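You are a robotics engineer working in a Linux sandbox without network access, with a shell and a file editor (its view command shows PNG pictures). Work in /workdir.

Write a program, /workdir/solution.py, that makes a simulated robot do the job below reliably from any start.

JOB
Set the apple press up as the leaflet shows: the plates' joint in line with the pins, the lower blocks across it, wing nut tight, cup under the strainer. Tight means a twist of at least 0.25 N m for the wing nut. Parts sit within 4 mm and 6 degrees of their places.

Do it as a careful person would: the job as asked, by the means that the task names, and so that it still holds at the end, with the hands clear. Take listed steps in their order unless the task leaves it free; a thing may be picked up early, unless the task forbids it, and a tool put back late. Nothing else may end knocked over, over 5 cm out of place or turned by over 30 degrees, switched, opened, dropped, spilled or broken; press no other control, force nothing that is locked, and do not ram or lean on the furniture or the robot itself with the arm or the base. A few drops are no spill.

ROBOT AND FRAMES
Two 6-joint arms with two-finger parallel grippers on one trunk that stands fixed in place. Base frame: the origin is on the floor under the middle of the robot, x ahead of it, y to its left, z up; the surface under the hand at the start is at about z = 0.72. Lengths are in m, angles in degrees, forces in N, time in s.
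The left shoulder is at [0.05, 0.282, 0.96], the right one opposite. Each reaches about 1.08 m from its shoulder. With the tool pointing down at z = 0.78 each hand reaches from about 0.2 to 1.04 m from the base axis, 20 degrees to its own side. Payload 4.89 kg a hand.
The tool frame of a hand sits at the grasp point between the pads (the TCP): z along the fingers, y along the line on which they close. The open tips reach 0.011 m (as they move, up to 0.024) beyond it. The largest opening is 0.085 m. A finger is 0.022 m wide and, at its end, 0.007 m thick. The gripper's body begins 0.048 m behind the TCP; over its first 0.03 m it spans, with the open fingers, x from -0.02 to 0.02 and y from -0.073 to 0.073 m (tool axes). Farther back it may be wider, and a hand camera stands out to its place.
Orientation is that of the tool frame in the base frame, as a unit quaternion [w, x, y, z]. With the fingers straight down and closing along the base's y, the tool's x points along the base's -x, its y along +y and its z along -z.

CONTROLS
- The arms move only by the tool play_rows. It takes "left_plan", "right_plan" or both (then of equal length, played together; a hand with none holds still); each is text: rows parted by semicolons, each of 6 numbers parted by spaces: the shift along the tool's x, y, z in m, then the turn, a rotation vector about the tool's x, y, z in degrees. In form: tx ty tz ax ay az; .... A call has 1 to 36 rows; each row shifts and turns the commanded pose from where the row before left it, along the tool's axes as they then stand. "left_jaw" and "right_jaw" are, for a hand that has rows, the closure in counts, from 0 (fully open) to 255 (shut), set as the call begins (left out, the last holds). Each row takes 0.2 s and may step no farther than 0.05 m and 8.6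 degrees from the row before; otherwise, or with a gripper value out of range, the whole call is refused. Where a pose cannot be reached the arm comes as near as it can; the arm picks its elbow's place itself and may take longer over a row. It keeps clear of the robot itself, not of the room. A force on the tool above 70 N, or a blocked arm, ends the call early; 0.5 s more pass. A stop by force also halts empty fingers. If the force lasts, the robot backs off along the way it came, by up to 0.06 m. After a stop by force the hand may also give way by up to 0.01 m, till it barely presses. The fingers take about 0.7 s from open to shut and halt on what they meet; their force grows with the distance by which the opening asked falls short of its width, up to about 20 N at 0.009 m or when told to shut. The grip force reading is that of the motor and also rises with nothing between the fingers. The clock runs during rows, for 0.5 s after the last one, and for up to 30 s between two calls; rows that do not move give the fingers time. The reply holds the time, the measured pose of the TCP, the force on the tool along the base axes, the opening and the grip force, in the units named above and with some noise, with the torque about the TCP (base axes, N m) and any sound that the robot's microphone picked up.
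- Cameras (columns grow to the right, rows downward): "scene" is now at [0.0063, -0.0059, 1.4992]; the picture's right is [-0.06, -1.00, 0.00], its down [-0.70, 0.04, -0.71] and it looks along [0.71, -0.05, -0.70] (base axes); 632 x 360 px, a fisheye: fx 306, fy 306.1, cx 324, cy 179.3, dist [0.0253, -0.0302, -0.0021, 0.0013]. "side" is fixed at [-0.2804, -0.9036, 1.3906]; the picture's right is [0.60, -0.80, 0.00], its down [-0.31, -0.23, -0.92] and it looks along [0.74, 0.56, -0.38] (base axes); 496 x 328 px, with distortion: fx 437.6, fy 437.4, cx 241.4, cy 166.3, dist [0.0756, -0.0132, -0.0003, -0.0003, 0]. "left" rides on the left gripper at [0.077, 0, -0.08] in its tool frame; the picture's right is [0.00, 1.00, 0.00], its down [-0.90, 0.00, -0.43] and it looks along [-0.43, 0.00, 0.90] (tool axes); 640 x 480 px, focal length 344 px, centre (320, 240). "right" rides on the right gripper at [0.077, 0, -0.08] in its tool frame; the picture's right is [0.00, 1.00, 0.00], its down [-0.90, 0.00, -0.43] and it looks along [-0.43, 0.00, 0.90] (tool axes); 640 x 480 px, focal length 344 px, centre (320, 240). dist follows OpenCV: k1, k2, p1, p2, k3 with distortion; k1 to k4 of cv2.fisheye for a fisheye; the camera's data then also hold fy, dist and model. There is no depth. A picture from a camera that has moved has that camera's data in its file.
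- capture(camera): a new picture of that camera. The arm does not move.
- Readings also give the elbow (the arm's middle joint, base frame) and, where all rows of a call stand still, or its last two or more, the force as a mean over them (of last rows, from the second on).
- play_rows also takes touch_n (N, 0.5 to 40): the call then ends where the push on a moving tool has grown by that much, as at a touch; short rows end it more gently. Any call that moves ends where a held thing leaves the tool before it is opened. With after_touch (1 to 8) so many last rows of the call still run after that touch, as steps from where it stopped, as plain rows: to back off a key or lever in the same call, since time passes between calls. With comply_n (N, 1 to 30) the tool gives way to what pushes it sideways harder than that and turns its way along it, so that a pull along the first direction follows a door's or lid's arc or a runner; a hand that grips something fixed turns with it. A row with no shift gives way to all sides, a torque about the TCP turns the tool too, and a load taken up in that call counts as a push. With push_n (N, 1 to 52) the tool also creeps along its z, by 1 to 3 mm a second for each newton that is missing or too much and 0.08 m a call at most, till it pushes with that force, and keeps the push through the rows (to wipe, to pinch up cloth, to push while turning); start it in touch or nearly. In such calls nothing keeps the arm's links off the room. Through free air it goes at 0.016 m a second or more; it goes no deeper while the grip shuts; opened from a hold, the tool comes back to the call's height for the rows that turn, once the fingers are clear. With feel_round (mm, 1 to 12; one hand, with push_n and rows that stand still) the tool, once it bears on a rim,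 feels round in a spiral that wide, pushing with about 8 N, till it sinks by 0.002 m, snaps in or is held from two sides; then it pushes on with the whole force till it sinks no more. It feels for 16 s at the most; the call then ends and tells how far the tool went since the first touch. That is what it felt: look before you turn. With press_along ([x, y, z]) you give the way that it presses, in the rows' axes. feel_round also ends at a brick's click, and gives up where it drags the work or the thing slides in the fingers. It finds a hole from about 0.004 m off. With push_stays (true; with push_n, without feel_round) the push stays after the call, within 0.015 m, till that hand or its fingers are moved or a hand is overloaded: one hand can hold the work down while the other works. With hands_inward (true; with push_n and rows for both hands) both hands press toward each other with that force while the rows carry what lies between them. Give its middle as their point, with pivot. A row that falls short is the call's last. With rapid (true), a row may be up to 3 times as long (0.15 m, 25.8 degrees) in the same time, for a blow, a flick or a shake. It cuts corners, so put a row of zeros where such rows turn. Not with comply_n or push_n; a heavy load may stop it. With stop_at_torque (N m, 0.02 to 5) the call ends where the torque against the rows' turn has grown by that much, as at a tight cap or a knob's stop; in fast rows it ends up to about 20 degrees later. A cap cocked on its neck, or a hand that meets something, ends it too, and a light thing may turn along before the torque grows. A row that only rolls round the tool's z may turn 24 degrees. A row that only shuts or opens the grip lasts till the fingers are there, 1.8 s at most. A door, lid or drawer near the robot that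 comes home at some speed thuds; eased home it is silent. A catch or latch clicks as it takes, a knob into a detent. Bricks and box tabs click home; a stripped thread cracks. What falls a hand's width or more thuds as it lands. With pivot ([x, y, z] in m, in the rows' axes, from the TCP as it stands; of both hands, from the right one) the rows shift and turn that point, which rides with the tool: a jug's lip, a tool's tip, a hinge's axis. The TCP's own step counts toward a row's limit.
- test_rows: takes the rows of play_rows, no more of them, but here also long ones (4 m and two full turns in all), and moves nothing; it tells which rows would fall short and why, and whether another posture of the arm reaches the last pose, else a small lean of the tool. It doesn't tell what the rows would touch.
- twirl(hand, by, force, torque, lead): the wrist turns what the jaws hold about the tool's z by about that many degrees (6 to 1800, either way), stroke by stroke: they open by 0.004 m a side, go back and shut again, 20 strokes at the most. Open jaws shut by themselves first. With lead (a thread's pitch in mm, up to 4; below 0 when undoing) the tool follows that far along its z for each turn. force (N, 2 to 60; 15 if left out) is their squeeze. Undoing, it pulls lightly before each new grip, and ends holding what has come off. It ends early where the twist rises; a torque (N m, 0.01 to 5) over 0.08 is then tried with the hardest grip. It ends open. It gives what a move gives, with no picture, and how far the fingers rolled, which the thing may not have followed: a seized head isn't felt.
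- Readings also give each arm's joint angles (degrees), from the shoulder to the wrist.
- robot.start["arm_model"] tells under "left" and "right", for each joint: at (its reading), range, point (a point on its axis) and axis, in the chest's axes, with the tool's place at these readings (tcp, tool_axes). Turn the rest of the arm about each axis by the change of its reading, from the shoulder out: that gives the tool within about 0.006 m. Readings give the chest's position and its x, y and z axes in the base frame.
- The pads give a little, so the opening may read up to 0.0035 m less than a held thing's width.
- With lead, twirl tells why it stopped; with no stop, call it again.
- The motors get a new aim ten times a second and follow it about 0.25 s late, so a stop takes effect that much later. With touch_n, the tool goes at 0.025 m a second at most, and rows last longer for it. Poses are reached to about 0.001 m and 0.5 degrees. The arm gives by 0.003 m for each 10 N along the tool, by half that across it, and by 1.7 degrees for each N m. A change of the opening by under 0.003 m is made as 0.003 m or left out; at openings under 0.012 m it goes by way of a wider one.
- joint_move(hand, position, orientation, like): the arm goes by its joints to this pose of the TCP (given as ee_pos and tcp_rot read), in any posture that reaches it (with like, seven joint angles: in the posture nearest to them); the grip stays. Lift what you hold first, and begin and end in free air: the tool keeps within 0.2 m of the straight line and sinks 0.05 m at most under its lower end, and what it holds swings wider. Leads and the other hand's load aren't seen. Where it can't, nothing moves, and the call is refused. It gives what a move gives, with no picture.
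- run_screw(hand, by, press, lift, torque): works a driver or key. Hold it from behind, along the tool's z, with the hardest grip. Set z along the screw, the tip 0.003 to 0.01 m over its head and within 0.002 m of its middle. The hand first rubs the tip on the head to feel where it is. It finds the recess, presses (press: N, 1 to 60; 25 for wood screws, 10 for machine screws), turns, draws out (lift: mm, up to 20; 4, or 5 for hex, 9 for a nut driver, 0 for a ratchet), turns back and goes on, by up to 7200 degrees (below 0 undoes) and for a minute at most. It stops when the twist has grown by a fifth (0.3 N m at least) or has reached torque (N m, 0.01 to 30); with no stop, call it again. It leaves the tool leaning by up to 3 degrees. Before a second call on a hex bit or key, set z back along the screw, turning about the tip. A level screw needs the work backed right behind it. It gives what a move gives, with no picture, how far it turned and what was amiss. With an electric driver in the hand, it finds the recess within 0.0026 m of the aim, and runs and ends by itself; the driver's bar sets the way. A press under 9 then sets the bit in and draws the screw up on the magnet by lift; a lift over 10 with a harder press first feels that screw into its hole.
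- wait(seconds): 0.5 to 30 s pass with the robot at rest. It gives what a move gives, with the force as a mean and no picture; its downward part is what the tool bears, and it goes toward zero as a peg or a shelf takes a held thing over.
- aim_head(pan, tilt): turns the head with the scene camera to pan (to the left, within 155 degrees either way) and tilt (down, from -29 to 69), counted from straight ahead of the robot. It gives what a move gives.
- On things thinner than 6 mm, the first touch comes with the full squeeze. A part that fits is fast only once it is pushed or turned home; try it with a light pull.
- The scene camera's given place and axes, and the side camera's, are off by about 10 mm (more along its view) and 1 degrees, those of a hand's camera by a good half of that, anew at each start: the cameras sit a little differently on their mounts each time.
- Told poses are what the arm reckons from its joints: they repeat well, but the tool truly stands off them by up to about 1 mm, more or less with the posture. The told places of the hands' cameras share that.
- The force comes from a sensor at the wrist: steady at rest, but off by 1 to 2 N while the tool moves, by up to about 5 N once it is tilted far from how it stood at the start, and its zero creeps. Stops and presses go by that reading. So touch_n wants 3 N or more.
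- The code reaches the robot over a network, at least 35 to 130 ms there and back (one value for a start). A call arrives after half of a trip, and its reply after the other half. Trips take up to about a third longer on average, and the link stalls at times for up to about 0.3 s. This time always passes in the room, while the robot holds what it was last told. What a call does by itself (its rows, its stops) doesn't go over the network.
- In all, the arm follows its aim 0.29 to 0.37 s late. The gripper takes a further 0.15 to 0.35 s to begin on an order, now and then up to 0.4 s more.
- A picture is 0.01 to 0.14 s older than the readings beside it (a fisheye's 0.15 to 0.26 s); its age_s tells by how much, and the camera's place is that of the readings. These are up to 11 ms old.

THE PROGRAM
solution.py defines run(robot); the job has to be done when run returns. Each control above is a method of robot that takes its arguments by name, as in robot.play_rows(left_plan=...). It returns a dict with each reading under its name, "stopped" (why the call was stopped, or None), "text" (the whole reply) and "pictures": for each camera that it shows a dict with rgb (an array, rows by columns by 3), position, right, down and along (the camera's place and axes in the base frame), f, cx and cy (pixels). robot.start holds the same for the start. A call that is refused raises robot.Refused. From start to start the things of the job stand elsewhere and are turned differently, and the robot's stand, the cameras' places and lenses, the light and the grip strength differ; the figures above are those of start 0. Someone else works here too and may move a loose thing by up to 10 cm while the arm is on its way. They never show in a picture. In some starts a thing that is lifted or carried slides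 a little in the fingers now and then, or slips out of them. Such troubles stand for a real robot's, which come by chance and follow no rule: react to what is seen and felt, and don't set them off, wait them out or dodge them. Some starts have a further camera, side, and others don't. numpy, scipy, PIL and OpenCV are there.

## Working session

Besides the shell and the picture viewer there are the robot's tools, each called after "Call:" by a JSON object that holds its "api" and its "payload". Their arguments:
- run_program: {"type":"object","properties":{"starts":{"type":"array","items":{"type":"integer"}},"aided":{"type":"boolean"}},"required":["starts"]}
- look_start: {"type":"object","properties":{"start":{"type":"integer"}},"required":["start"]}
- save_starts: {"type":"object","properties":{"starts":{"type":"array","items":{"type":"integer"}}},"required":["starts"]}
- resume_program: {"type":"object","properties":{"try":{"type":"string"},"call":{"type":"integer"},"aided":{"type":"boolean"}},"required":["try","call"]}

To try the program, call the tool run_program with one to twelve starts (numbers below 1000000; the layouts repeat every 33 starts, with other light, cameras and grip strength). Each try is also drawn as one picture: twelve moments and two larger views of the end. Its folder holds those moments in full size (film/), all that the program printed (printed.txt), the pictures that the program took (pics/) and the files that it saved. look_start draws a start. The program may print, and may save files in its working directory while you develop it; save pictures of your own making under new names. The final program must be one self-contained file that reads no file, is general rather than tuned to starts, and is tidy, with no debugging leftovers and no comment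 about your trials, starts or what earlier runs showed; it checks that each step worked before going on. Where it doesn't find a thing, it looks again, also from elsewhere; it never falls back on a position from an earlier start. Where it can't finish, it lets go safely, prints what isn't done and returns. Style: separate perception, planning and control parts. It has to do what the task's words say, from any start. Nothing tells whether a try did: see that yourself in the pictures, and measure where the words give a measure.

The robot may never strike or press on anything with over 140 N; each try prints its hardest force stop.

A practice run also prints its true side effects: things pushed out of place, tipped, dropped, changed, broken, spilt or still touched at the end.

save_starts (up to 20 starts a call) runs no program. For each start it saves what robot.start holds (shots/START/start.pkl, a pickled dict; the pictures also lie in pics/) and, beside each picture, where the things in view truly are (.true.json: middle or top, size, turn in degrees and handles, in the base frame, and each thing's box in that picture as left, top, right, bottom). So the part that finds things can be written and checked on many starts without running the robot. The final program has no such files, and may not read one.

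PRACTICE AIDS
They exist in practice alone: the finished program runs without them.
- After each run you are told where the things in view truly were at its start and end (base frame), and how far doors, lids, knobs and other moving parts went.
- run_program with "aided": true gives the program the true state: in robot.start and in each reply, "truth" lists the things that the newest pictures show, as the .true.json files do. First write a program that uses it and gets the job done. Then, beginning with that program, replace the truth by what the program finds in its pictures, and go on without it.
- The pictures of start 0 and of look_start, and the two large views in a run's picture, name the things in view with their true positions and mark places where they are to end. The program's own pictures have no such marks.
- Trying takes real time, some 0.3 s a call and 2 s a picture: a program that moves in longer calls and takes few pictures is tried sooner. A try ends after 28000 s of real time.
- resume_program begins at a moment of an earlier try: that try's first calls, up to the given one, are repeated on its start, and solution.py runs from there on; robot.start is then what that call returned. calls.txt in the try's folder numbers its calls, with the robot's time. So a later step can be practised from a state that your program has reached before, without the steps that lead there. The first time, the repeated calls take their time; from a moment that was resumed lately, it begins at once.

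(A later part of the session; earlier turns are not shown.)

View /workdir/runs/042_start138/film.png

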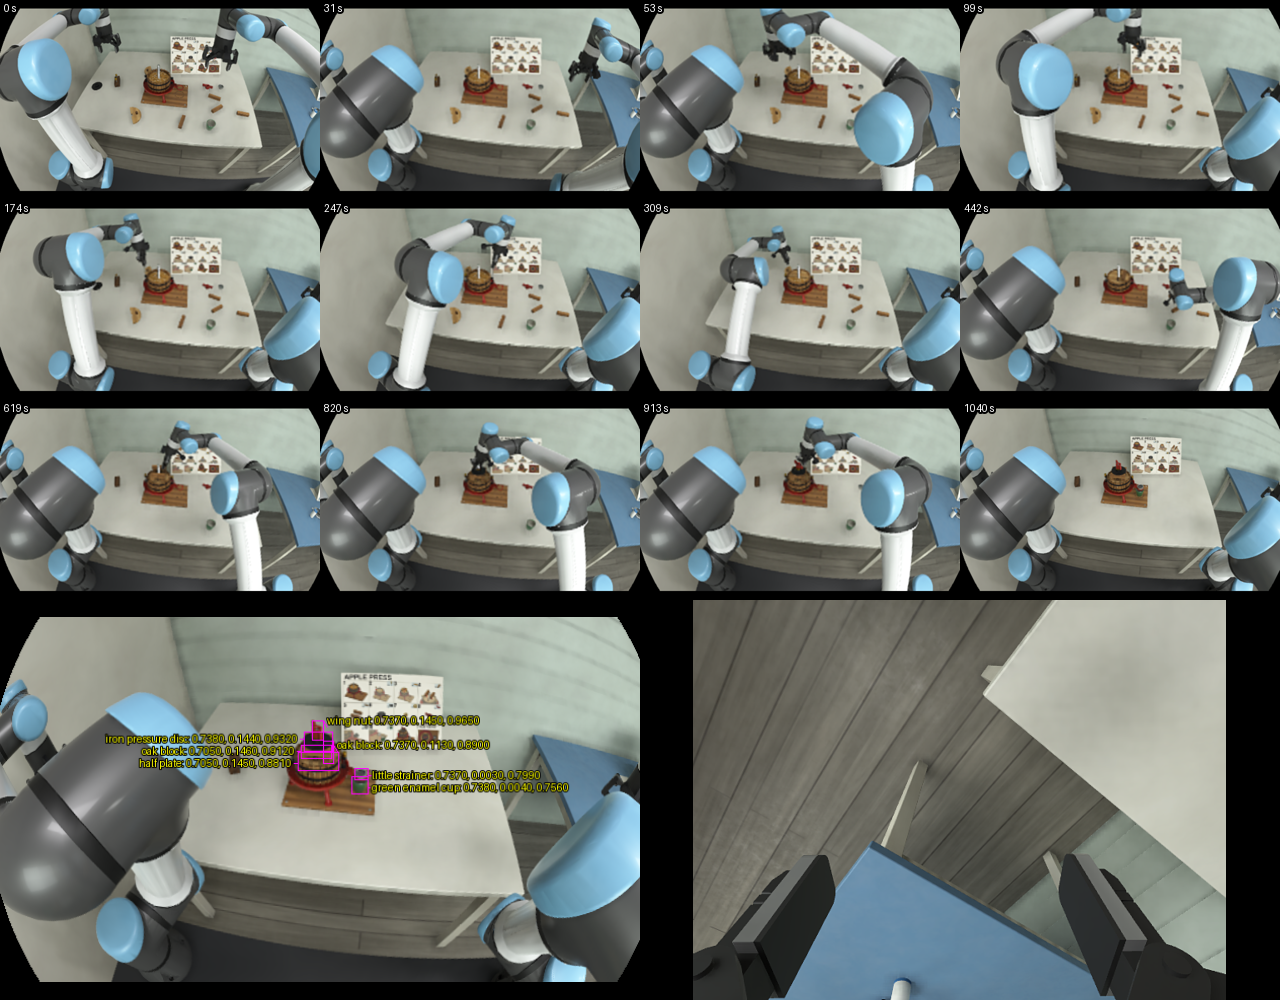

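View /workdir/runs/042_start131/film.png

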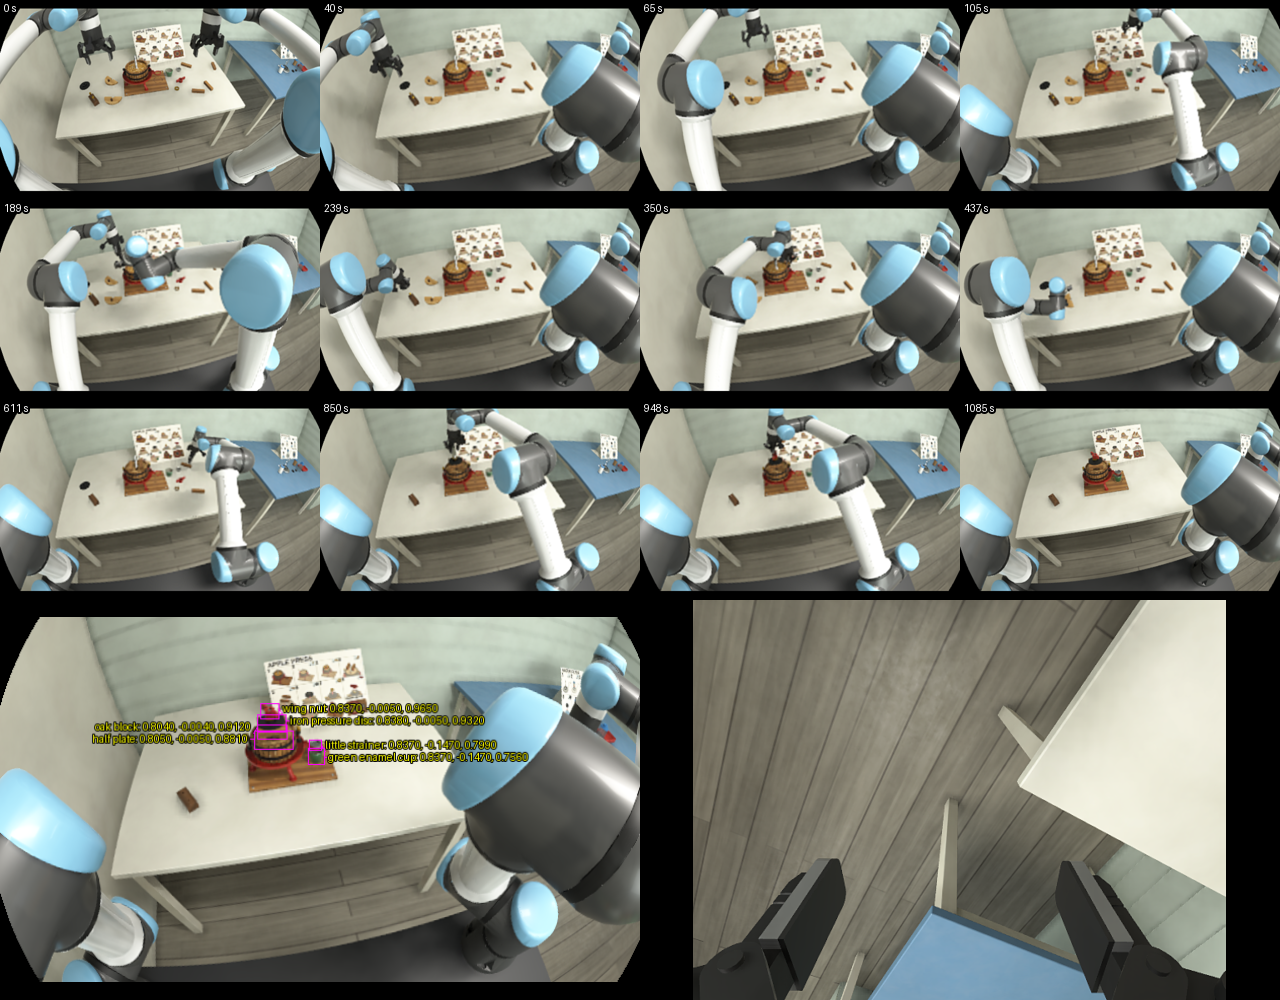

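```bash
cd /workdir && ls runs/042_start138 runs/042_start138/film && ls runs/042_start138/pics | tail -12 && ls runs/042_start131/pics | tail -12; cat src/k_job.py
```

```text
runs/042_start138:
calls.txt
film
film.png
pics
printed.txt
solution.py

runs/042_start138/film:
00_0s.png
01_31s.png
02_53s.png
03_99s.png
04_174s.png
05_247s.png
06_309s.png
07_442s.png
08_619s.png
09_820s.png
10_913s.png
11_1040s.png
492_right.json
492_right.png
502_right.json
502_right.png
513_right.json
513_right.png
516_right.json
516_right.png
525_right.json
525_right.png
538_right.json
538_right.png
515_right.json
515_right.png
527_right.json
527_right.png
530_right.json
530_right.png
539_right.json
539_right.png
545_left.json
545_left.png
560_right.json
560_right.png
# =============================================================================
# The job
# =============================================================================

PATIENCE = 14  # how many attempts in a row may bring the job no further


class Job:
    """Follows the leaflet's steps, and after a mishap goes on from what is then found."""

    def __init__(self, scout):
        self.scout, self.scene, self.planner, self.handler = scout, scout.scene, scout.planner, Handler(scout)
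        self.nut = next(part for part in self.scene.parts if part.kind == "nut")
        self.tight = False

    def empty(self, seats):
        return [seat for seat in seats if all(part.seat is not seat for part in self.scene.parts)]

    def undone(self):
        """What remains to be done, in words."""
        seats = [f"{seat.name} is not in place" for step in STEPS for seat in self.empty(step)]
        return seats + ([] if self.tight else ["the wing nut is not tight"])

    def work(self):
        """Goes on till all is done, or till too many attempts have brought nothing."""
        least, stalled = len(self.undone()), 0
        while self.undone() and stalled < PATIENCE:
            try:
                self.advance()
            except Mishap as mishap:
                print(f"Trying again: {mishap}.")
            least, stalled = (len(self.undone()), 0) if len(self.undone()) < least else (least, stalled + 1)

    def advance(self):
        """Does the next thing: finds a part, tightens the nut, or brings a part to its seat or nearer to it."""
        if self.nut.seat and not self.tight:
            self.handler.tighten(self.nut)
            self.tight = True
            return
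        seats = next(filter(None, map(self.empty, STEPS)))
        if seats[0].kind == "block" and self.scene.on_screw():
            self.take_off(self.scene.on_screw()[0])
            return
        if self.find(seats):
            return
        parts = self.scene.loose(seats[0].kind)
        if not parts:
            raise Hopeless(f"no {seats[0].kind} was found")
        parts = [part for part in parts if part.fallen] or parts
        if plan := self.planner.next_carry(parts, seats):
            self.handler.transfer(plan, seats)
        else:
            self.handler.drag(parts[0])

    def take_off(self, part):
        """Puts a part from the screw back on the table, so that what is under it can be set right."""
        seats = next(step for step in STEPS if step[0].kind == part.kind)
        plan = self.planner.to_table(part, seats, holds_of(part.kind))
        if plan is None:
            raise Hopeless(f"the {part.kind} cannot be taken off again")
        part.seat, part.fell_from = None, part.at[:3, 3]
        self.handler.transfer(plan, seats)

    def find(self, seats):
        """Looks for the missing parts, hardest for one that some seats need. Returns whether that changed what sits."""
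        scene, kind, before = self.scene, seats[0].kind, self.undone()
        for part in scene.missing():
            while part.at is None and part.searches < (3 if part.kind == kind and not scene.loose(kind) else 1):
                views = self.scout.search(part, [scene.press @ seat.at for seat in seats if part.kind == kind])
                if part.fallen:
                    self.scout.check_stack(views)
        for part in scene.loose(kind):
            fitting = [seat for seat in self.empty(seats) if not seat.stroke and seat.miss(scene.press, part.at) < SNUG]
            part.seat = next(iter(fitting), None)
        return self.undone() != before

    def stand_clear(self):
        """Leaves both hands empty and away from the press."""
        for arm in self.scout.arms:
            with suppress(Mishap):
                if arm.holding:
                    self.handler.let_go(arm)
                self.scout.park(arm)


def run(robot):
    """Sets the press up, and tells what could not be done."""
    job = None
    try:
        job = Job(Scout(Link(robot)))
        job.scout.take_stock()
        job.work()
    except Exception as trouble:
        print(f"Giving up: {trouble}.")
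    if job is not None:
        job.stand_clear()
    undone = ["nothing has been set up"] if job is None else job.undone()
    print(f"Not done: {'; '.join(undone)}." if undone else "The press is set up.")
```

```bash
cd /workdir && ls runs/042_start138/pics/*.png | sed 's/.*\///' | tr '\n' ' '; echo; ls runs/042_start131/pics/*.png | sed 's/.*\///' | tr '\n' ' '
python - <<'E'
from PIL import Image, ImageDraw
import glob,os
for run,out in (('042_start138','tmp/o1.png'),('042_start131','tmp/o2.png')):
    fs=sorted(glob.glob(f'runs/{run}/pics/*.png'))[-12:]
    W=Image.new('RGB',(4*480,3*360))
    for i,f in enumerate(fs):
        im=Image.open(f).convert('RGB').resize((480,360)); ImageDraw.Draw(im).text((5,5),os.path.basename(f),fill=(255,255,0))
        W.paste(im,((i%4)*480,(i//4)*360))
    W.save(out)
E
```

```text
000_left.png 000_right.png 000_scene.png 000_side.png 005_scene.png 009_right.png 013_right.png 017_right.png 021_right.png 025_right.png 029_right.png 033_right.png 042_left.png 046_left.png 049_left.png 054_left.png 057_left.png 061_left.png 065_left.png 068_left.png 072_left.png 083_left.png 090_right.png 109_left.png 112_left.png 123_left.png 129_right.png 143_left.png 148_left.png 158_left.png 170_left.png 174_left.png 185_left.png 197_left.png 200_left.png 215_right.png 218_right.png 224_right.png 233_right.png 245_right.png 248_right.png 262_right.png 266_right.png 269_right.png 272_right.png 276_right.png 285_right.png 297_right.png 300_right.png 310_right.png 321_right.png 325_right.png 337_right.png 349_right.png 354_left.png 364_left.png 375_left.png 383_right.png 402_left.png 405_left.png 408_left.png 411_left.png 418_right.png 427_right.png 439_right.png 442_right.png 453_right.png 492_right.png 502_right.png 513_right.png 516_right.png 525_right.png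 538_right.png 
000_left.png 000_right.png 000_scene.png 000_side.png 004_scene.png 008_left.png 012_left.png 016_left.png 020_left.png 024_left.png 028_left.png 032_left.png 036_left.png 040_left.png 047_right.png 051_right.png 055_right.png 059_right.png 062_right.png 066_right.png 070_right.png 079_left.png 089_left.png 095_right.png 109_left.png 112_left.png 126_left.png 130_left.png 134_left.png 137_left.png 141_left.png 154_left.png 159_right.png 175_left.png 178_left.png 190_left.png 202_left.png 205_left.png 215_left.png 226_left.png 230_left.png 239_left.png 244_right.png 259_left.png 269_right.png 278_right.png 290_right.png 293_right.png 304_right.png 315_right.png 318_right.png 330_right.png 341_right.png 345_right.png 354_right.png 367_right.png 374_left.png 390_left.png 393_left.png 396_left.png 399_left.png 403_left.png 412_left.png 425_left.png 433_right.png 442_right.png 454_right.png 459_right.png 468_right.png 506_right.png 515_right.png 527_right.png 530_right.png 539_right.png 545_left.png 560_right.png 
```

View /workdir/tmp/o1.png

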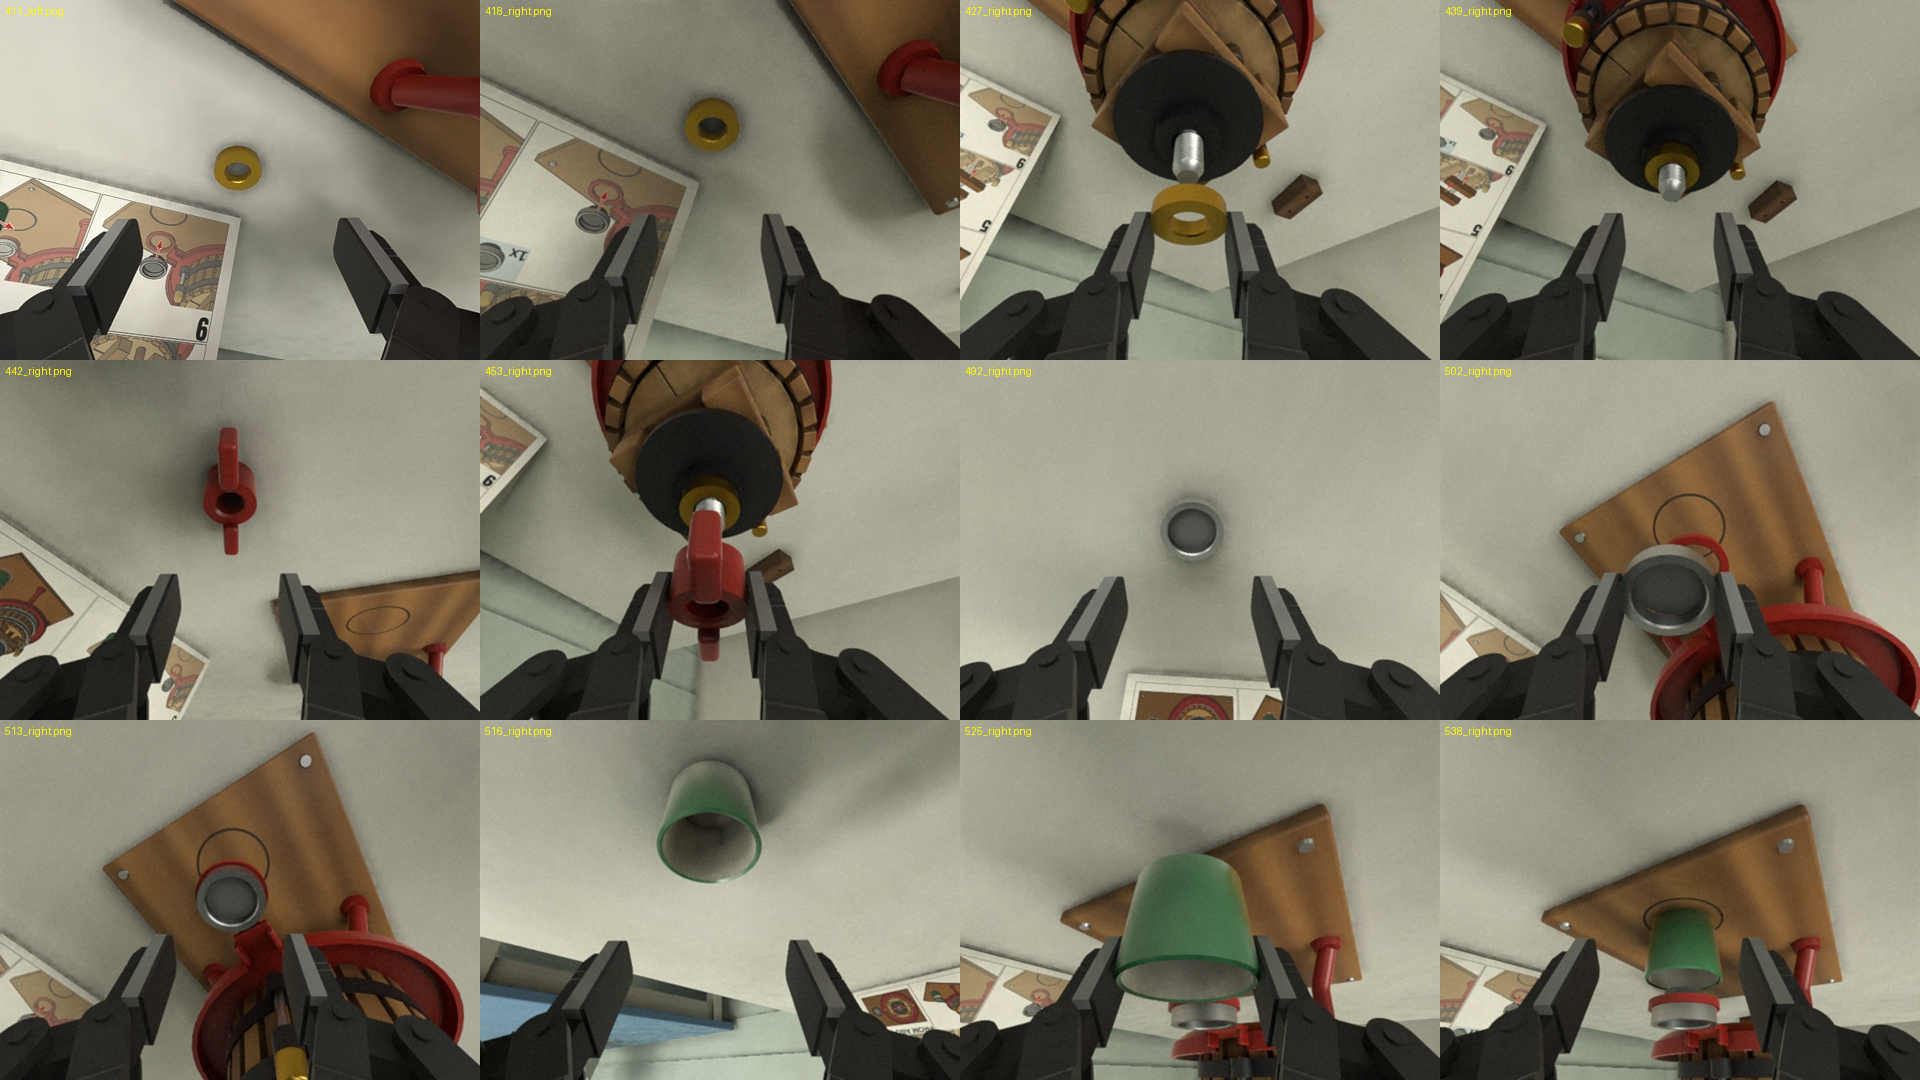

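View /workdir/tmp/o2.png

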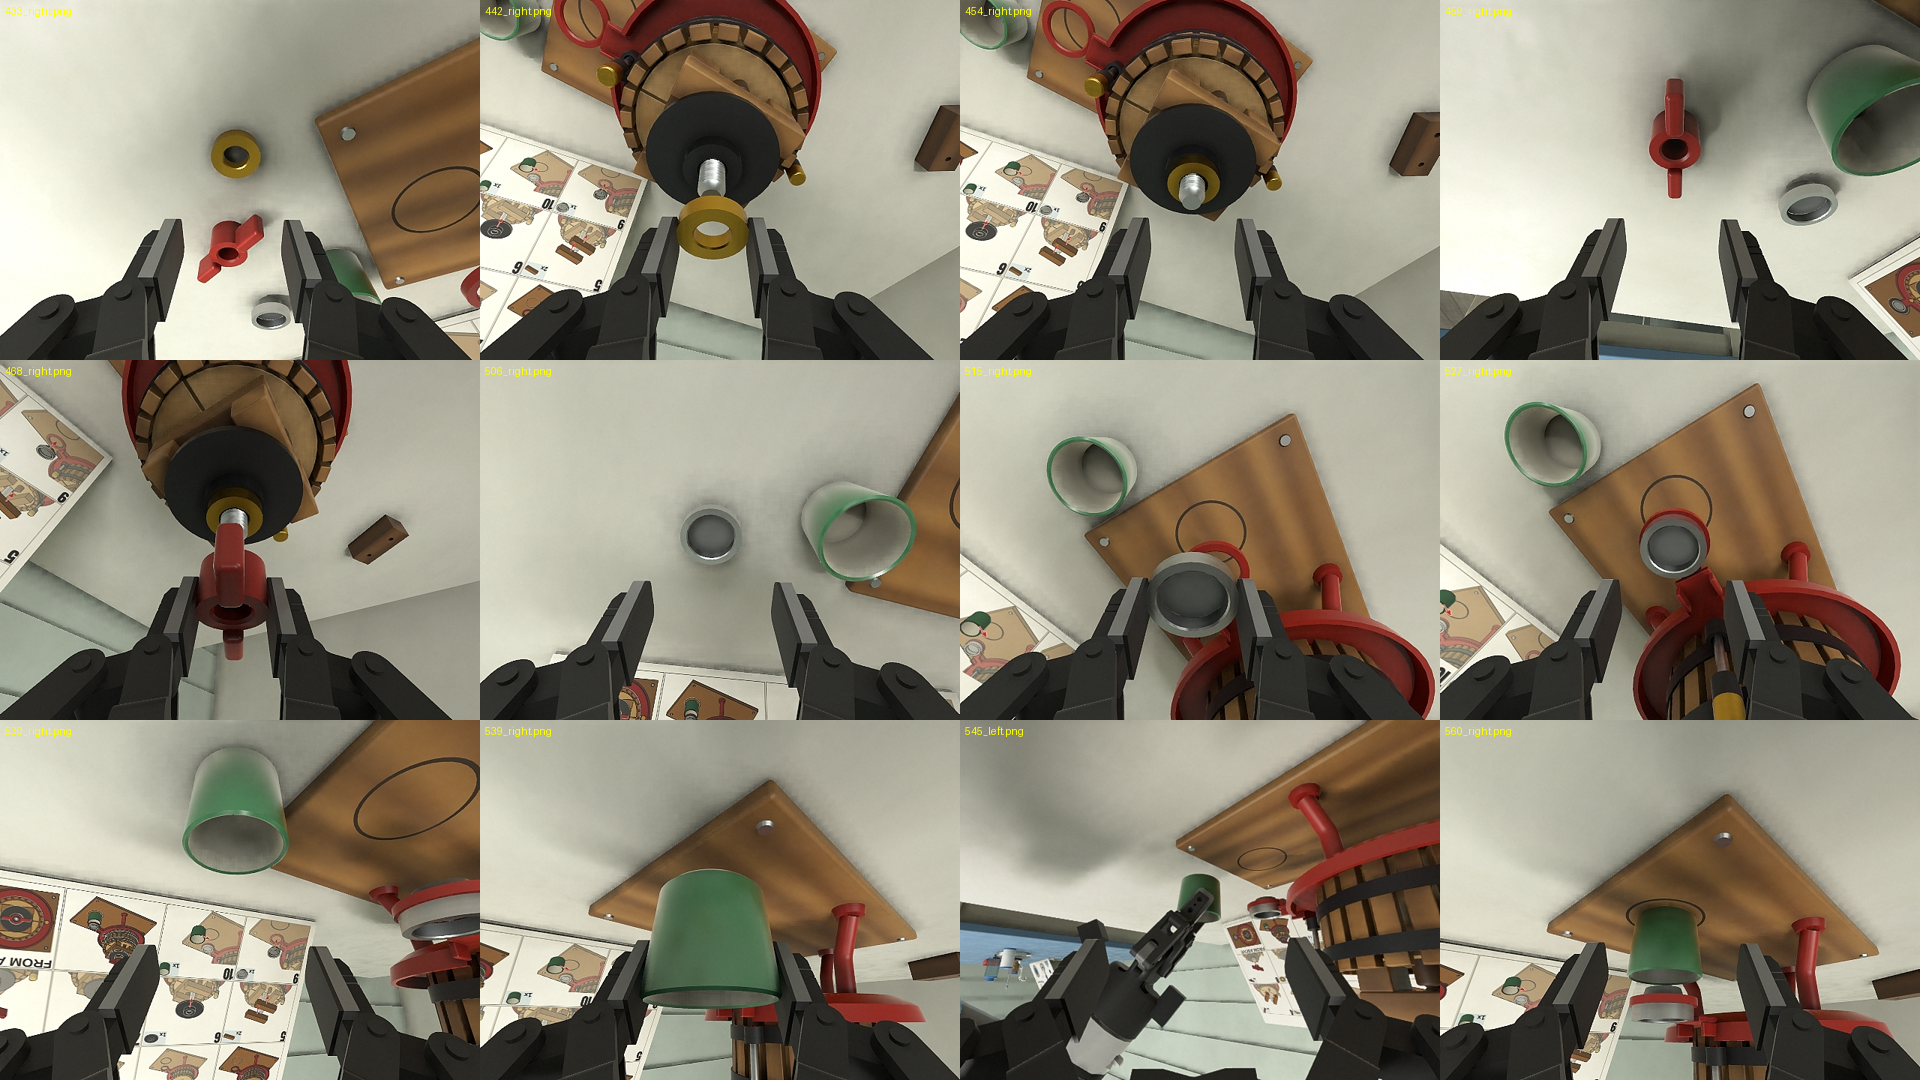

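```bash
cd /workdir && cat src/j_handling.py; grep -n -i "twirl\|stop_at_torque" runs/042_start131/calls.txt | cut -c1-260 | tail -20
```

```text
# =============================================================================
# Control: handling the parts
# =============================================================================

TIGHT = 0.45  # N m, well over what counts as tight
FAINT = 0.2  # a fit with less support shows nothing
SNUG = 0.7  # the share of the job's tolerance within which a part is left alone
PROBES = 0.0011 * np.array([(0, 0), (0, -1), (1, 0), (-1, 0), (0, 1), (1, -1), (-1, -1), (1, 1), (-1, 1)])


class Handler:
    """Takes, places and turns the parts."""

    def __init__(self, scout):
        self.scout, self.scene, self.planner = scout, scout.scene, scout.planner

    def transfer(self, plan, seats):
        """Carries out a plan. Whatever happens, the hand ends up empty and off the table."""
        arm, part = plan.arm, plan.part
        self.take(plan)
        try:
            arm.move([shifted(arm.aim, *plan.lift)], step=0.015)
            self.bring(plan, seats if plan.seat.final else [plan.seat])
        except Mishap:
            if arm.holding:
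                self.planner.failed.append(plan)
                with suppress(Mishap):
                    self.bring(plan, self.planner.landings(arm, part.kind))
            raise
        finally:
            if part.at is None:
                part.lose(arm.tool[:3, 3])
                self.let_go(arm)

    def take(self, plan):
        """Grips a part, and notes how it lies in the hand."""
        arm, part, hold = plan.arm, plan.part, plan.hold
        self.scout.go(arm, hold.short_of(plan.source @ hold.tool, HOVER), hold.gap)
        self.scout.recheck(arm, part)
        if not self.planner.still_free(plan):
            raise Mishap(f"something has been put beside the {part.kind}")
        grasp = variant_like(part.at, plan.source, PERIODS.get(part.kind, 0)) @ hold.tool
        part.lose()
        arm.move([hold.short_of(grasp, 0.045)])
        arm.correct(hold.short_of(grasp, 0.04))
        arm.feel([grasp])
        off = (inverse(arm.tool) @ grasp)[:3, 3]
        if length(off) > 0.0025 or not arm.grip(hold.width):
            self.scene.refuted.append((part.kind, plan.source))
            self.planner.failed.append(plan)
            arm.set_gap(max(hold.gap, arm.gap + RELEASE))
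            arm.move([hold.short_of(grasp, HOVER)], step=0.02)
            raise Mishap(f"the {part.kind} was not in the fingers")
        plan.held = plan.gripped = pose(off * (1, 0, 1)) @ inverse(hold.tool)

    def let_go(self, arm):
        """Empties a hand and raises it. What is still in the fingers is first lowered till it rests on something."""
        arm.holding = 0.0
        arm.link.rest()
        if arm.gap > 0.002 and arm.read("grip_force") > 10:
            arm.feel([at_height(arm.aim, self.scene.floor + 0.015)], step=0.005)
        arm.set_gap(arm.gap + RELEASE)
        if arm.feel([shifted(arm.aim, z=max(self.scene.floor + 0.12 - arm.aim[2, 3], 0.02))], 8, 0.01):
            arm.feel([shifted(arm.aim, z=-0.008), arm.aim @ pose((0, 0, -RETREAT))], 8, 0.01)

    def bring(self, plan, seats):
        """Sets a held part on one of some seats. Where it does not go in, it is tried a little to each side."""
        arm, kind = plan.arm, plan.part.kind
        if plan.seat not in seats and not self.planner.reroute(plan, seats):
            raise Mishap(f"there is no place for the {kind}")
        for tries, probe in enumerate(PROBES):
            self.approach(plan)
            seen = self.inspect(plan, closely=tries > 0 or kind == "pin")
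            if seen.support > FAINT:
                plan.held = inverse(arm.tool) @ seen.at @ pose((*probe, 0))
            if (seen.support <= FAINT and plan.seat.final) or not self.planner.reroute(plan, seats):
                raise Mishap(f"the {kind} has shifted too far in the fingers")
            self.approach(plan)
            if self.lower(plan):
                return self.leave(plan)
        raise Mishap(f"{plan.seat.name} does not go in")

    def inspect(self, plan, closely):
        """Looks how a part lies in the fingers. Where it matters or the part has slid, the other hand looks too."""
        arm, kind, views = plan.arm, plan.part.kind, [plan.arm.look()]
        seen = sight_held(views, kind, plan.gripped, plan.hold.contact, self.scene.bodies())
        if plan.seat.final and (closely or seen.moved):
            try:
                views += self.scout.second_view(arm.partner, views[0], (SHAPES[kind], arm.tool @ plan.gripped))
            finally:
                self.scout.park(arm.partner)
        return sight_held(views, kind, plan.gripped, plan.hold.contact, self.scene.bodies()) if views[1:] else seen

    def approach(self, plan):
        """Takes a held part to the start of its way."""
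        arm, entry = plan.arm, plan.route(self.scene.press)[0]
        near = length((entry - arm.aim)[:3, 3]) < 0.02 and length(turn_of(inverse(arm.aim) @ entry)) < 20
        path = [entry] if near else self.planner.travel(arm, arm.aim, entry, arm.gap, plan.part, plan.held)
        if path is None:
            raise Mishap(f"there is no way on with the {plan.part.kind}")
        arm.move(path)

    def lower(self, plan):
        """Feels a held part along its way onto its seat. Returns whether it got there; if not, the hand backs out."""
        arm, seat, seated = plan.arm, plan.seat, False
        *way, end = plan.route(self.scene.press)
        below, passed = shifted(end, z=0 if seat.slack else -0.004), way[:1]
        try:
            arm.correct(way[0])
            for station in way[1:]:
                if arm.feel([station]):
                    break
                passed.append(station)
            else:
                arm.correct(way[-1])
                arm.feel([below], step=0.002)
            seated = length((arm.tool - end)[:3, 3]) < seat.leeway and (not seat.stroke or self.engage(plan))
            if seated and seat.threaded and arm.tool[2, 3] > end[2, 3] + 0.003:
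                arm.feel([below], 12, 0.002)
        finally:
            if not seated:
                arm.move(passed[::-1], step=0.01)
        return seated

    def engage(self, plan):
        """Starts the held nut on its thread. Returns whether it withstands a light pull."""
        arm, tool = plan.arm, inverse(plan.held)
        start = shifted(plan.goal, z=arm.tool[2, 3] - (plan.goal @ tool)[2, 3] - 0.001)
        arm.play([start @ upright(yaw=-angle) @ tool for angle in np.linspace(0, plan.seat.stroke, 11)])
        turned, height = arm.aim, arm.tool[2, 3]
        arm.play([shifted(turned, z=0.003)] * 4)
        holds = arm.tool[2, 3] - height < 0.0012
        arm.play([shifted(turned, z=0.001)] * 2 if holds else arm.rows_through([shifted(turned, z=0.01)], 0.005))
        return holds

    def leave(self, plan):
        """Lets go of a part, looks how it sits, and sets it right if it is a little off."""
        part, seat, press = plan.part, plan.seat, self.scene.press
        views = self.release(plan)
        for _ in range(2):
            if seat.final and not seat.threaded and SNUG < seat.miss(press, part.at) < 2.6 and lean_of(part.at) < 6:
                self.adjust(plan)
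                views = self.release(plan)
        if seat.final and seat.miss(press, part.at) > 1:
            part.fell_from = part.at[:3, 3]
            raise Mishap(f"{seat.name} does not sit as it should")
        part.seat, part.fell_from = seat if seat.final else None, None
        if lean_of(part.at) > 20:
            part.lose(part.at[:3, 3])
        if seat.final:
            self.scout.check_stack(views)

    def release(self, plan):
        """Opens the hand and draws back. Notes where the part is then seen, or else was felt. Returns the views."""
        arm, part, seat, press = plan.arm, plan.part, plan.seat, self.scene.press
        arm.set_gap(arm.gap + RELEASE)
        arm.move(plan.way_out(press, arm.aim), step=0.015)
        part.at = felt = plan.goal @ upright(yaw=-seat.stroke)
        if seat.stroke:
            return []
        views, context = [arm.look()], self.scene.bodies(part)
        sighted = sight_threaded if seat.threaded else sight_resting
        seen = sighted(views, part.kind, felt, context)
        if seat.final and (seen.support <= FAINT or seat.miss(press, seen.at) > (1 if seat.threaded else 0.9 * SNUG)):
            views += self.scout.second_view(arm, views[0], part.body, part)
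            seen = sighted(views, part.kind, felt, context)
        if seen.support > FAINT:
            part.at = seen.at
            return views
        part.lose(felt[:3, 3])
        views = self.scout.search(part, [felt])
        if part.at is None:
            part.at = felt
        elif not (seat.final and seat.miss(press, part.at) < 1):
            raise Mishap(f"the {part.kind} has not stayed where it was put")
        return views

    def adjust(self, plan):
        """Takes a part once more where it rests, and shifts it onto its seat."""
        arm, part, end = plan.arm, plan.part, plan.route(self.scene.press)[-1]
        off = variant_like(part.at, plan.goal, plan.seat.period) @ inverse(plan.goal)
        way_in = [off @ tool for tool in (*plan.way_out(self.scene.press, end)[::-1], end)]
        self.scout.go(arm, way_in[0], plan.hold.width + RELEASE)
        part.lose()
        if not arm.feel(way_in[1:]) and arm.grip(plan.hold.width):
            arm.feel([shifted(arm.aim, z=0.003), shifted(end, z=0.003)], 8, 0.002)
            arm.feel([shifted(arm.aim, z=-0.007)], step=0.002)

    def drag(self, part):
        """Presses on a part with shut fingers and drags it to where a hand can take it."""
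        found = self.planner.drag(part)
        if found is None:
            part.lose()
            raise Mishap(f"there is no way to take the {part.kind}")
        arm, tool, way = found
        self.scout.go(arm, shifted(tool, z=HOVER), 0.0)
        self.scout.recheck(arm, part)
        part.lose()
        arm.correct(shifted(tool, z=HOVER))
        if arm.feel([shifted(tool, z=-0.012)], step=0.002) and arm.tool[2, 3] < tool[2, 3] + 0.005:
            pressed = shifted(arm.aim, z=-0.003)
            arm.feel([pressed, shifted(pressed, *way)], 25)
            part.last = part.last + way
        arm.move([shifted(arm.aim, z=HOVER)], step=0.015)

    def tighten(self, nut):
        """Cranks the nut down by its wings with shut fingers, and makes sure that it is home and tight."""
        scene, arms = self.scene, sorted(self.scout.arms, key=lambda arm: apart(arm.aim, nut.at))
        crank = next(filter(None, (self.planner.crank(arm, nut) for arm in arms)), None)
        if crank is None:
            raise Mishap("no arm can go round the nut")
        arm = crank.arm
        self.scout.go(arm, crank.tool(0, 0.045), 0.0)
        arm.set_gap(0.0)
        if arm.feel([crank.tool(0)]):
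            arm.move([crank.tool(0, 0.045)], step=0.015)
            nut.at = nut.at @ upright(yaw=60)
            raise Mishap("the fingers met the nut from above")
        turned, tight = 0.0, False
        while not tight and turned < crank.travel + 720:
            if arm.play([crank.tool(turned + angle) for angle in range(20, 241, 20)], touch_n=7):
                turned, tight = self.wrench(crank, turned + 120 + wrapped(crank.turn(arm.tool) - turned - 120))
            else:
                turned += 240
        arm.move([crank.tool(turned - 25)], step=0.005)
        arm.move([crank.tool(turned - 25, 0.06)], step=0.015)
        if not tight:
            nut.lose(nut.at[:3, 3])
            raise Mishap("the nut turns without end")
        nut.at = crank.nut_at(turned)
        if nut.at[2, 3] > scene.floor + NUT_HOME + 0.0035:
            raise Mishap("the nut has jammed before it is home")

    @staticmethod
    def wrench(crank, turned):
        """Turns on in small steps from where the nut resists. Returns how far it came, and whether the nut is tight."""
        arm = crank.arm
        arm.play([crank.tool(turned - 10)] * 5)
        slack = arm.twist(crank.centre)
        for _ in range(24):
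            turned += 5
            arm.play([crank.tool(turned)] * 4)
            if arm.twist(crank.centre) - slack > TIGHT:
                return turned, True
        return turned, False
```

```bash
cd /workdir && cmp solution.py runs/042_start138/solution.py && echo same; grep -n -i "open(\|pickle\|truth\|debug\|\.save\|imwrite\|start [0-9]\|trial\|earlier run\|sleep\|TODO\|import os\|import sys" solution.py; python -m pyflakes solution.py 2>&1 | head; awk 'length>120' solution.py | wc -l; grep -n "print(" solution.py
```

```text
same
557:    def motions(trial):
558:        staged = [stage(trial, view) for view in views]
python3.13: No module named pyflakes
0
2618:                print(f"Trying again: {mishap}.")
2681:        print(f"Giving up: {trouble}.")
2685:    print(f"Not done: {'; '.join(undone)}." if undone else "The press is set up.")
```

```bash
cd /workdir && head -5 runs/042_start130/calls.txt | cut -c1-300; wc -l runs/042_start130/calls.txt; cat runs/042_start130/printed.txt; for s in 130 135 137 138 128; do echo == $s; ls runs/042_start$s/pics/*.png | sed 's/.*\///; s/.png//' | tr '\n' ' '; echo; done; cat tmp/same.py | head -50
```

```text
1 6.7 s play_rows
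2 12.3 s play_rows
3 12.4 s capture
4 19.6 s play_rows
5 20.8 s wait
462 runs/042_start130/calls.txt
Trying again: the plate was not in the fingers.
The press is set up.
== 130
000_left 000_right 000_scene 000_side 005_scene 009_left 013_left 017_left 021_left 024_left 028_left 032_left 036_left 044_right 048_right 052_right 056_right 060_right 064_right 067_right 071_right 075_right 083_left 093_left 097_right 111_left 114_left 125_left 128_right 142_left 147_left 158_left 164_left 167_left 177_left 191_left 195_left 204_left 216_left 219_left 229_left 242_left 250_right 262_right 273_right 276_right 288_right 300_right 303_right 312_right 324_right 327_right 339_right 350_right 361_left 373_left 384_left 387_left 397_left 408_left 417_right 426_right 463_right 473_right 484_right 487_right 496_right 509_right 
== 135
000_left 000_right 000_scene 000_side 005_scene 009_left 013_left 017_left 021_left 025_left 029_left 033_left 037_left 041_left 048_right 052_right 056_right 059_right 063_right 067_right 071_right 075_right 078_right 085_left 095_left 099_right 113_left 116_left 128_left 131_right 147_left 150_left 160_left 172_left 176_left 187_left 191_left 195_left 207_left 220_left 225_right 237_right 249_right 252_right 262_right 273_right 279_right 288_right 300_right 303_right 313_right 325_right 335_left 348_left 352_left 355_left 358_left 361_left 371_left 384_left 388_left 397_left 408_left 416_right 427_right 467_right 476_right 487_right 490_right 500_right 512_right 
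== 137
000_left 000_right 000_scene 000_side 004_scene 008_right 012_right 016_right 020_right 024_right 028_right 032_right 036_right 040_right 046_left 050_left 054_left 058_left 062_left 065_left 069_left 073_left 076_left 080_left 091_left 095_right 109_left 112_left 124_left 127_right 143_left 146_left 160_left 163_left 166_left 176_left 190_left 194_left 203_left 215_left 219_left 228_left 240_left 248_right 257_right 264_left 279_right 282_right 292_right 303_right 307_right 316_right 328_right 331_right 340_right 354_right 359_right 369_right 381_right 384_right 392_left 401_left 413_left 420_right 432_right 443_right 446_right 455_right 493_right 504_right 517_right 520_right 530_right 542_right 
== 138
000_left 000_right 000_scene 000_side 005_scene 009_right 013_right 017_right 021_right 025_right 029_right 033_right 042_left 046_left 049_left 054_left 057_left 061_left 065_left 068_left 072_left 083_left 090_right 109_left 112_left 123_left 129_right 143_left 148_left 158_left 170_left 174_left 185_left 197_left 200_left 215_right 218_right 224_right 233_right 245_right 248_right 262_right 266_right 269_right 272_right 276_right 285_right 297_right 300_right 310_right 321_right 325_right 337_right 349_right 354_left 364_left 375_left 383_right 402_left 405_left 408_left 411_left 418_right 427_right 439_right 442_right 453_right 492_right 502_right 513_right 516_right 525_right 538_right 
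== 128
000_left 000_right 000_scene 000_side 004_scene 008_right 012_right 016_right 020_right 024_right 028_right 032_right 036_right 040_right 047_left 051_left 055_left 059_left 062_left 066_left 070_left 074_left 078_left 093_left 097_left 101_left 104_left 108_left 119_left 123_left 127_left 130_left 134_left 138_left 148_left 152_left 156_left 159_left 163_left 178_left 181_left 185_left 188_left 192_left 195_left 198_left 201_left 205_left 210_left 213_left 226_left 229_left 233_left 236_left 239_left 242_left 246_left 249_left 252_left 255_left 259_left 268_left 274_right 288_left 291_left 302_left 305_right 317_left 323_left 335_left 338_left 341_left 354_left 357_left 360_left 363_left 367_left 376_left 387_left 390_left 400_left 412_left 422_right 433_right 437_left 451_right 454_right 468_right 471_right 474_right 477_right 481_right 493_right 504_right 507_right 517_right 528_right 533_right 542_right 548_left 563_right 572_left 583_left 595_left 599_right 609_right 620_right 625_right 635_right 673_right 682_right 693_right 696_right 706_right 718_right 
"""same.py RUN: does solution.py make the same calls as in a logged run?"""
import sys,pickle,glob,cv2,numpy as np,time
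cv2.setNumThreads(1)
G={}; exec(open('/workdir/solution.py').read(),G)
log=pickle.load(open(glob.glob(f'/workdir/runs/{sys.argv[1]}')[0]+'/log.pkl','rb'))
def thaw(r): return {**r,'pictures':{c:{**p,'rgb':cv2.imdecode(p['rgb'],1)} for c,p in r['pictures'].items()}}
class Off(BaseException): pass
class R:
    class Refused(Exception): pass
    start=thaw(log[0][2]); i=0; worst=0
    def __getattr__(s,name):
        def call(**a):
            s.i+=1; n,b,r=log[s.i]
            if n!=name or set(a)!=set(b): raise Off(f'{s.i} {name} {n}')
            for k in a:
                if k.endswith('plan'):
                    x,y=(np.array(t[k].replace(';',' ').split(),float).reshape(-1,6) for t in (a,b))
                    if x.shape!=y.shape: raise Off(f'{s.i} rows {x.shape} {y.shape}')
                    s.worst=max(s.worst,np.abs(x-y)[:,:3].max())
            return thaw(r)
        return call
r=R(); t=time.time()
try: G['run'](r)
except Off as e: print('diverged',e)
print(sys.argv[1],r.i,'of',len(log)-1,'worst',r.worst,round(time.time()-t),'s')
```

```bash
cd /workdir && python - <<'E'
from PIL import Image, ImageDraw
import glob,os
W=Image.new('RGB',(8*240,6*180))
for r,run in enumerate(('042_start130','042_start135','042_start137')):
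    fs=[f for f in sorted(glob.glob(f'runs/{run}/pics/*.png')) if 110<int(os.path.basename(f)[:3])<290][:16]
    for i,f in enumerate(fs):
        im=Image.open(f).convert('RGB').resize((240,180)); ImageDraw.Draw(im).text((5,5),run[-3:]+' '+os.path.basename(f)[:-4],fill=(255,0,0))
        W.paste(im,((i%8)*240,(2*r+i//8)*180))
W.save('tmp/o1.png')
E
```

```text
(no output)
```

View /workdir/tmp/o1.png

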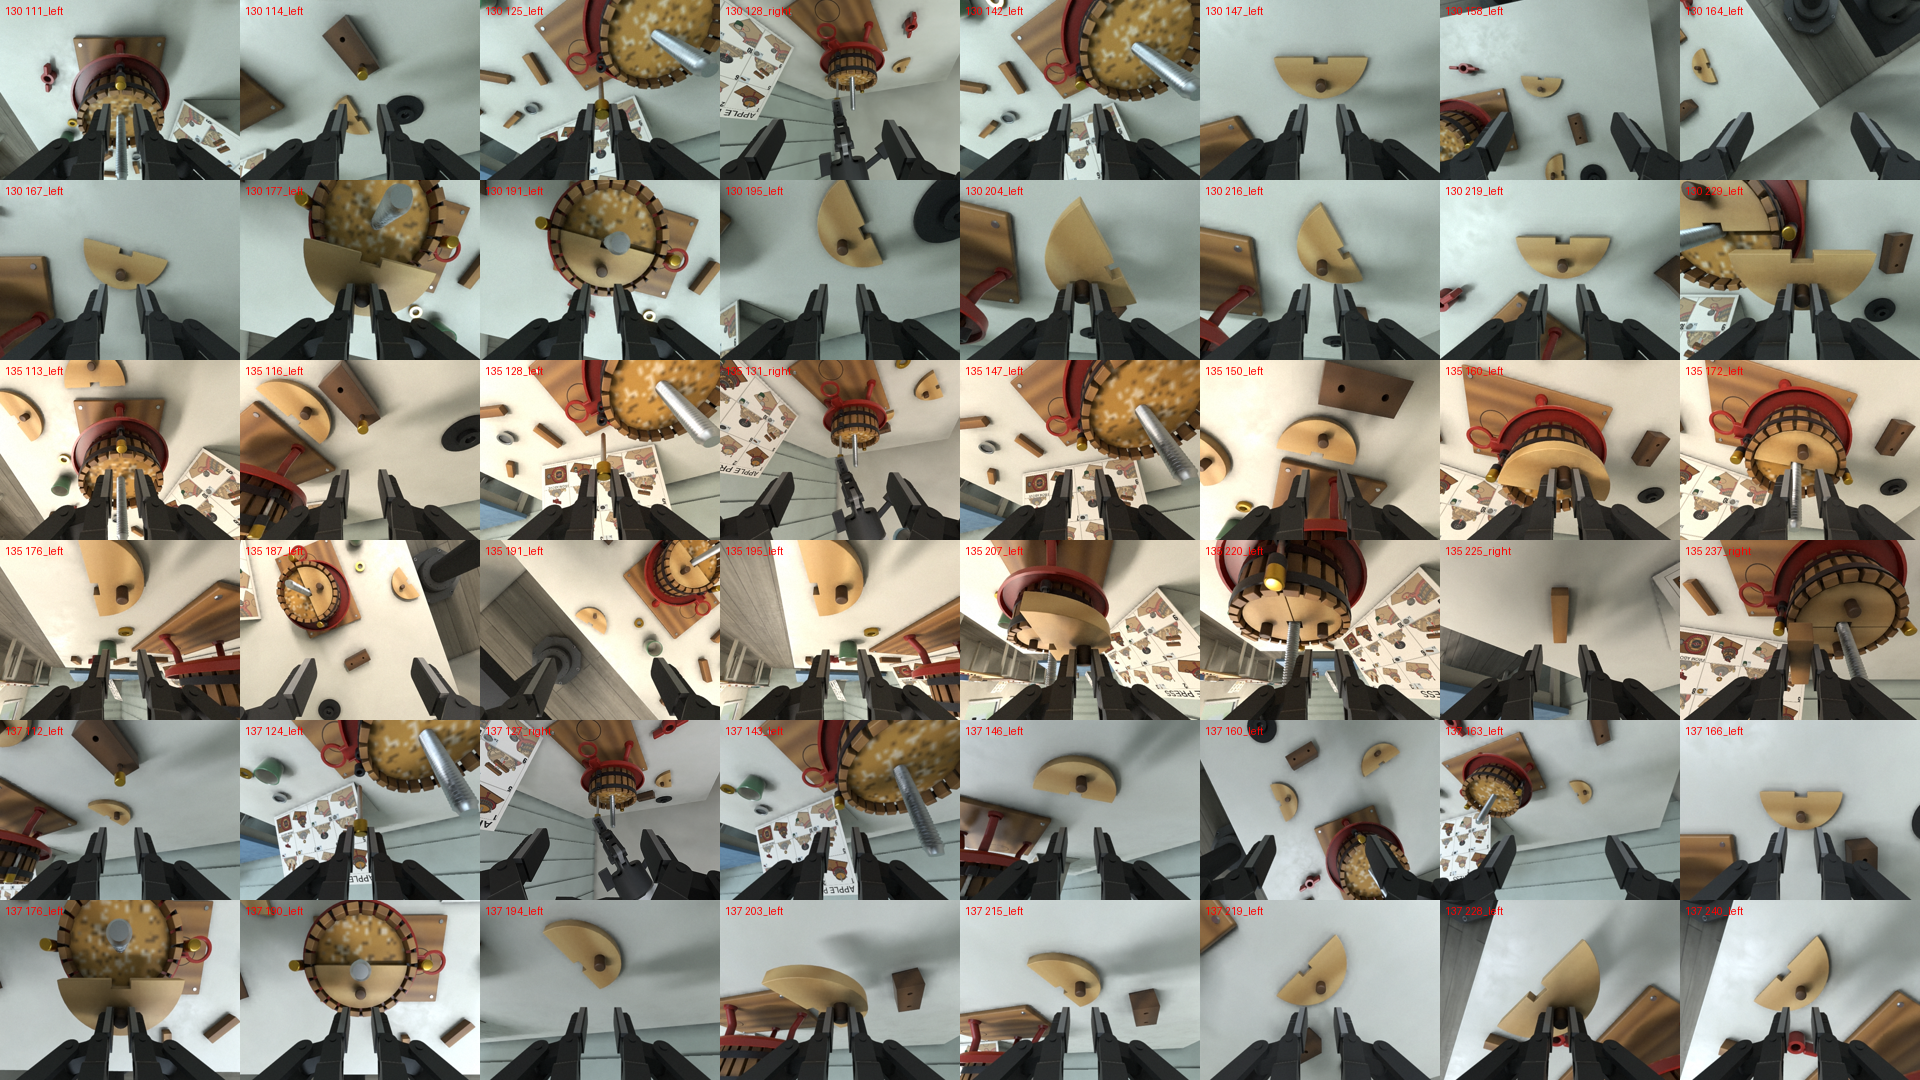

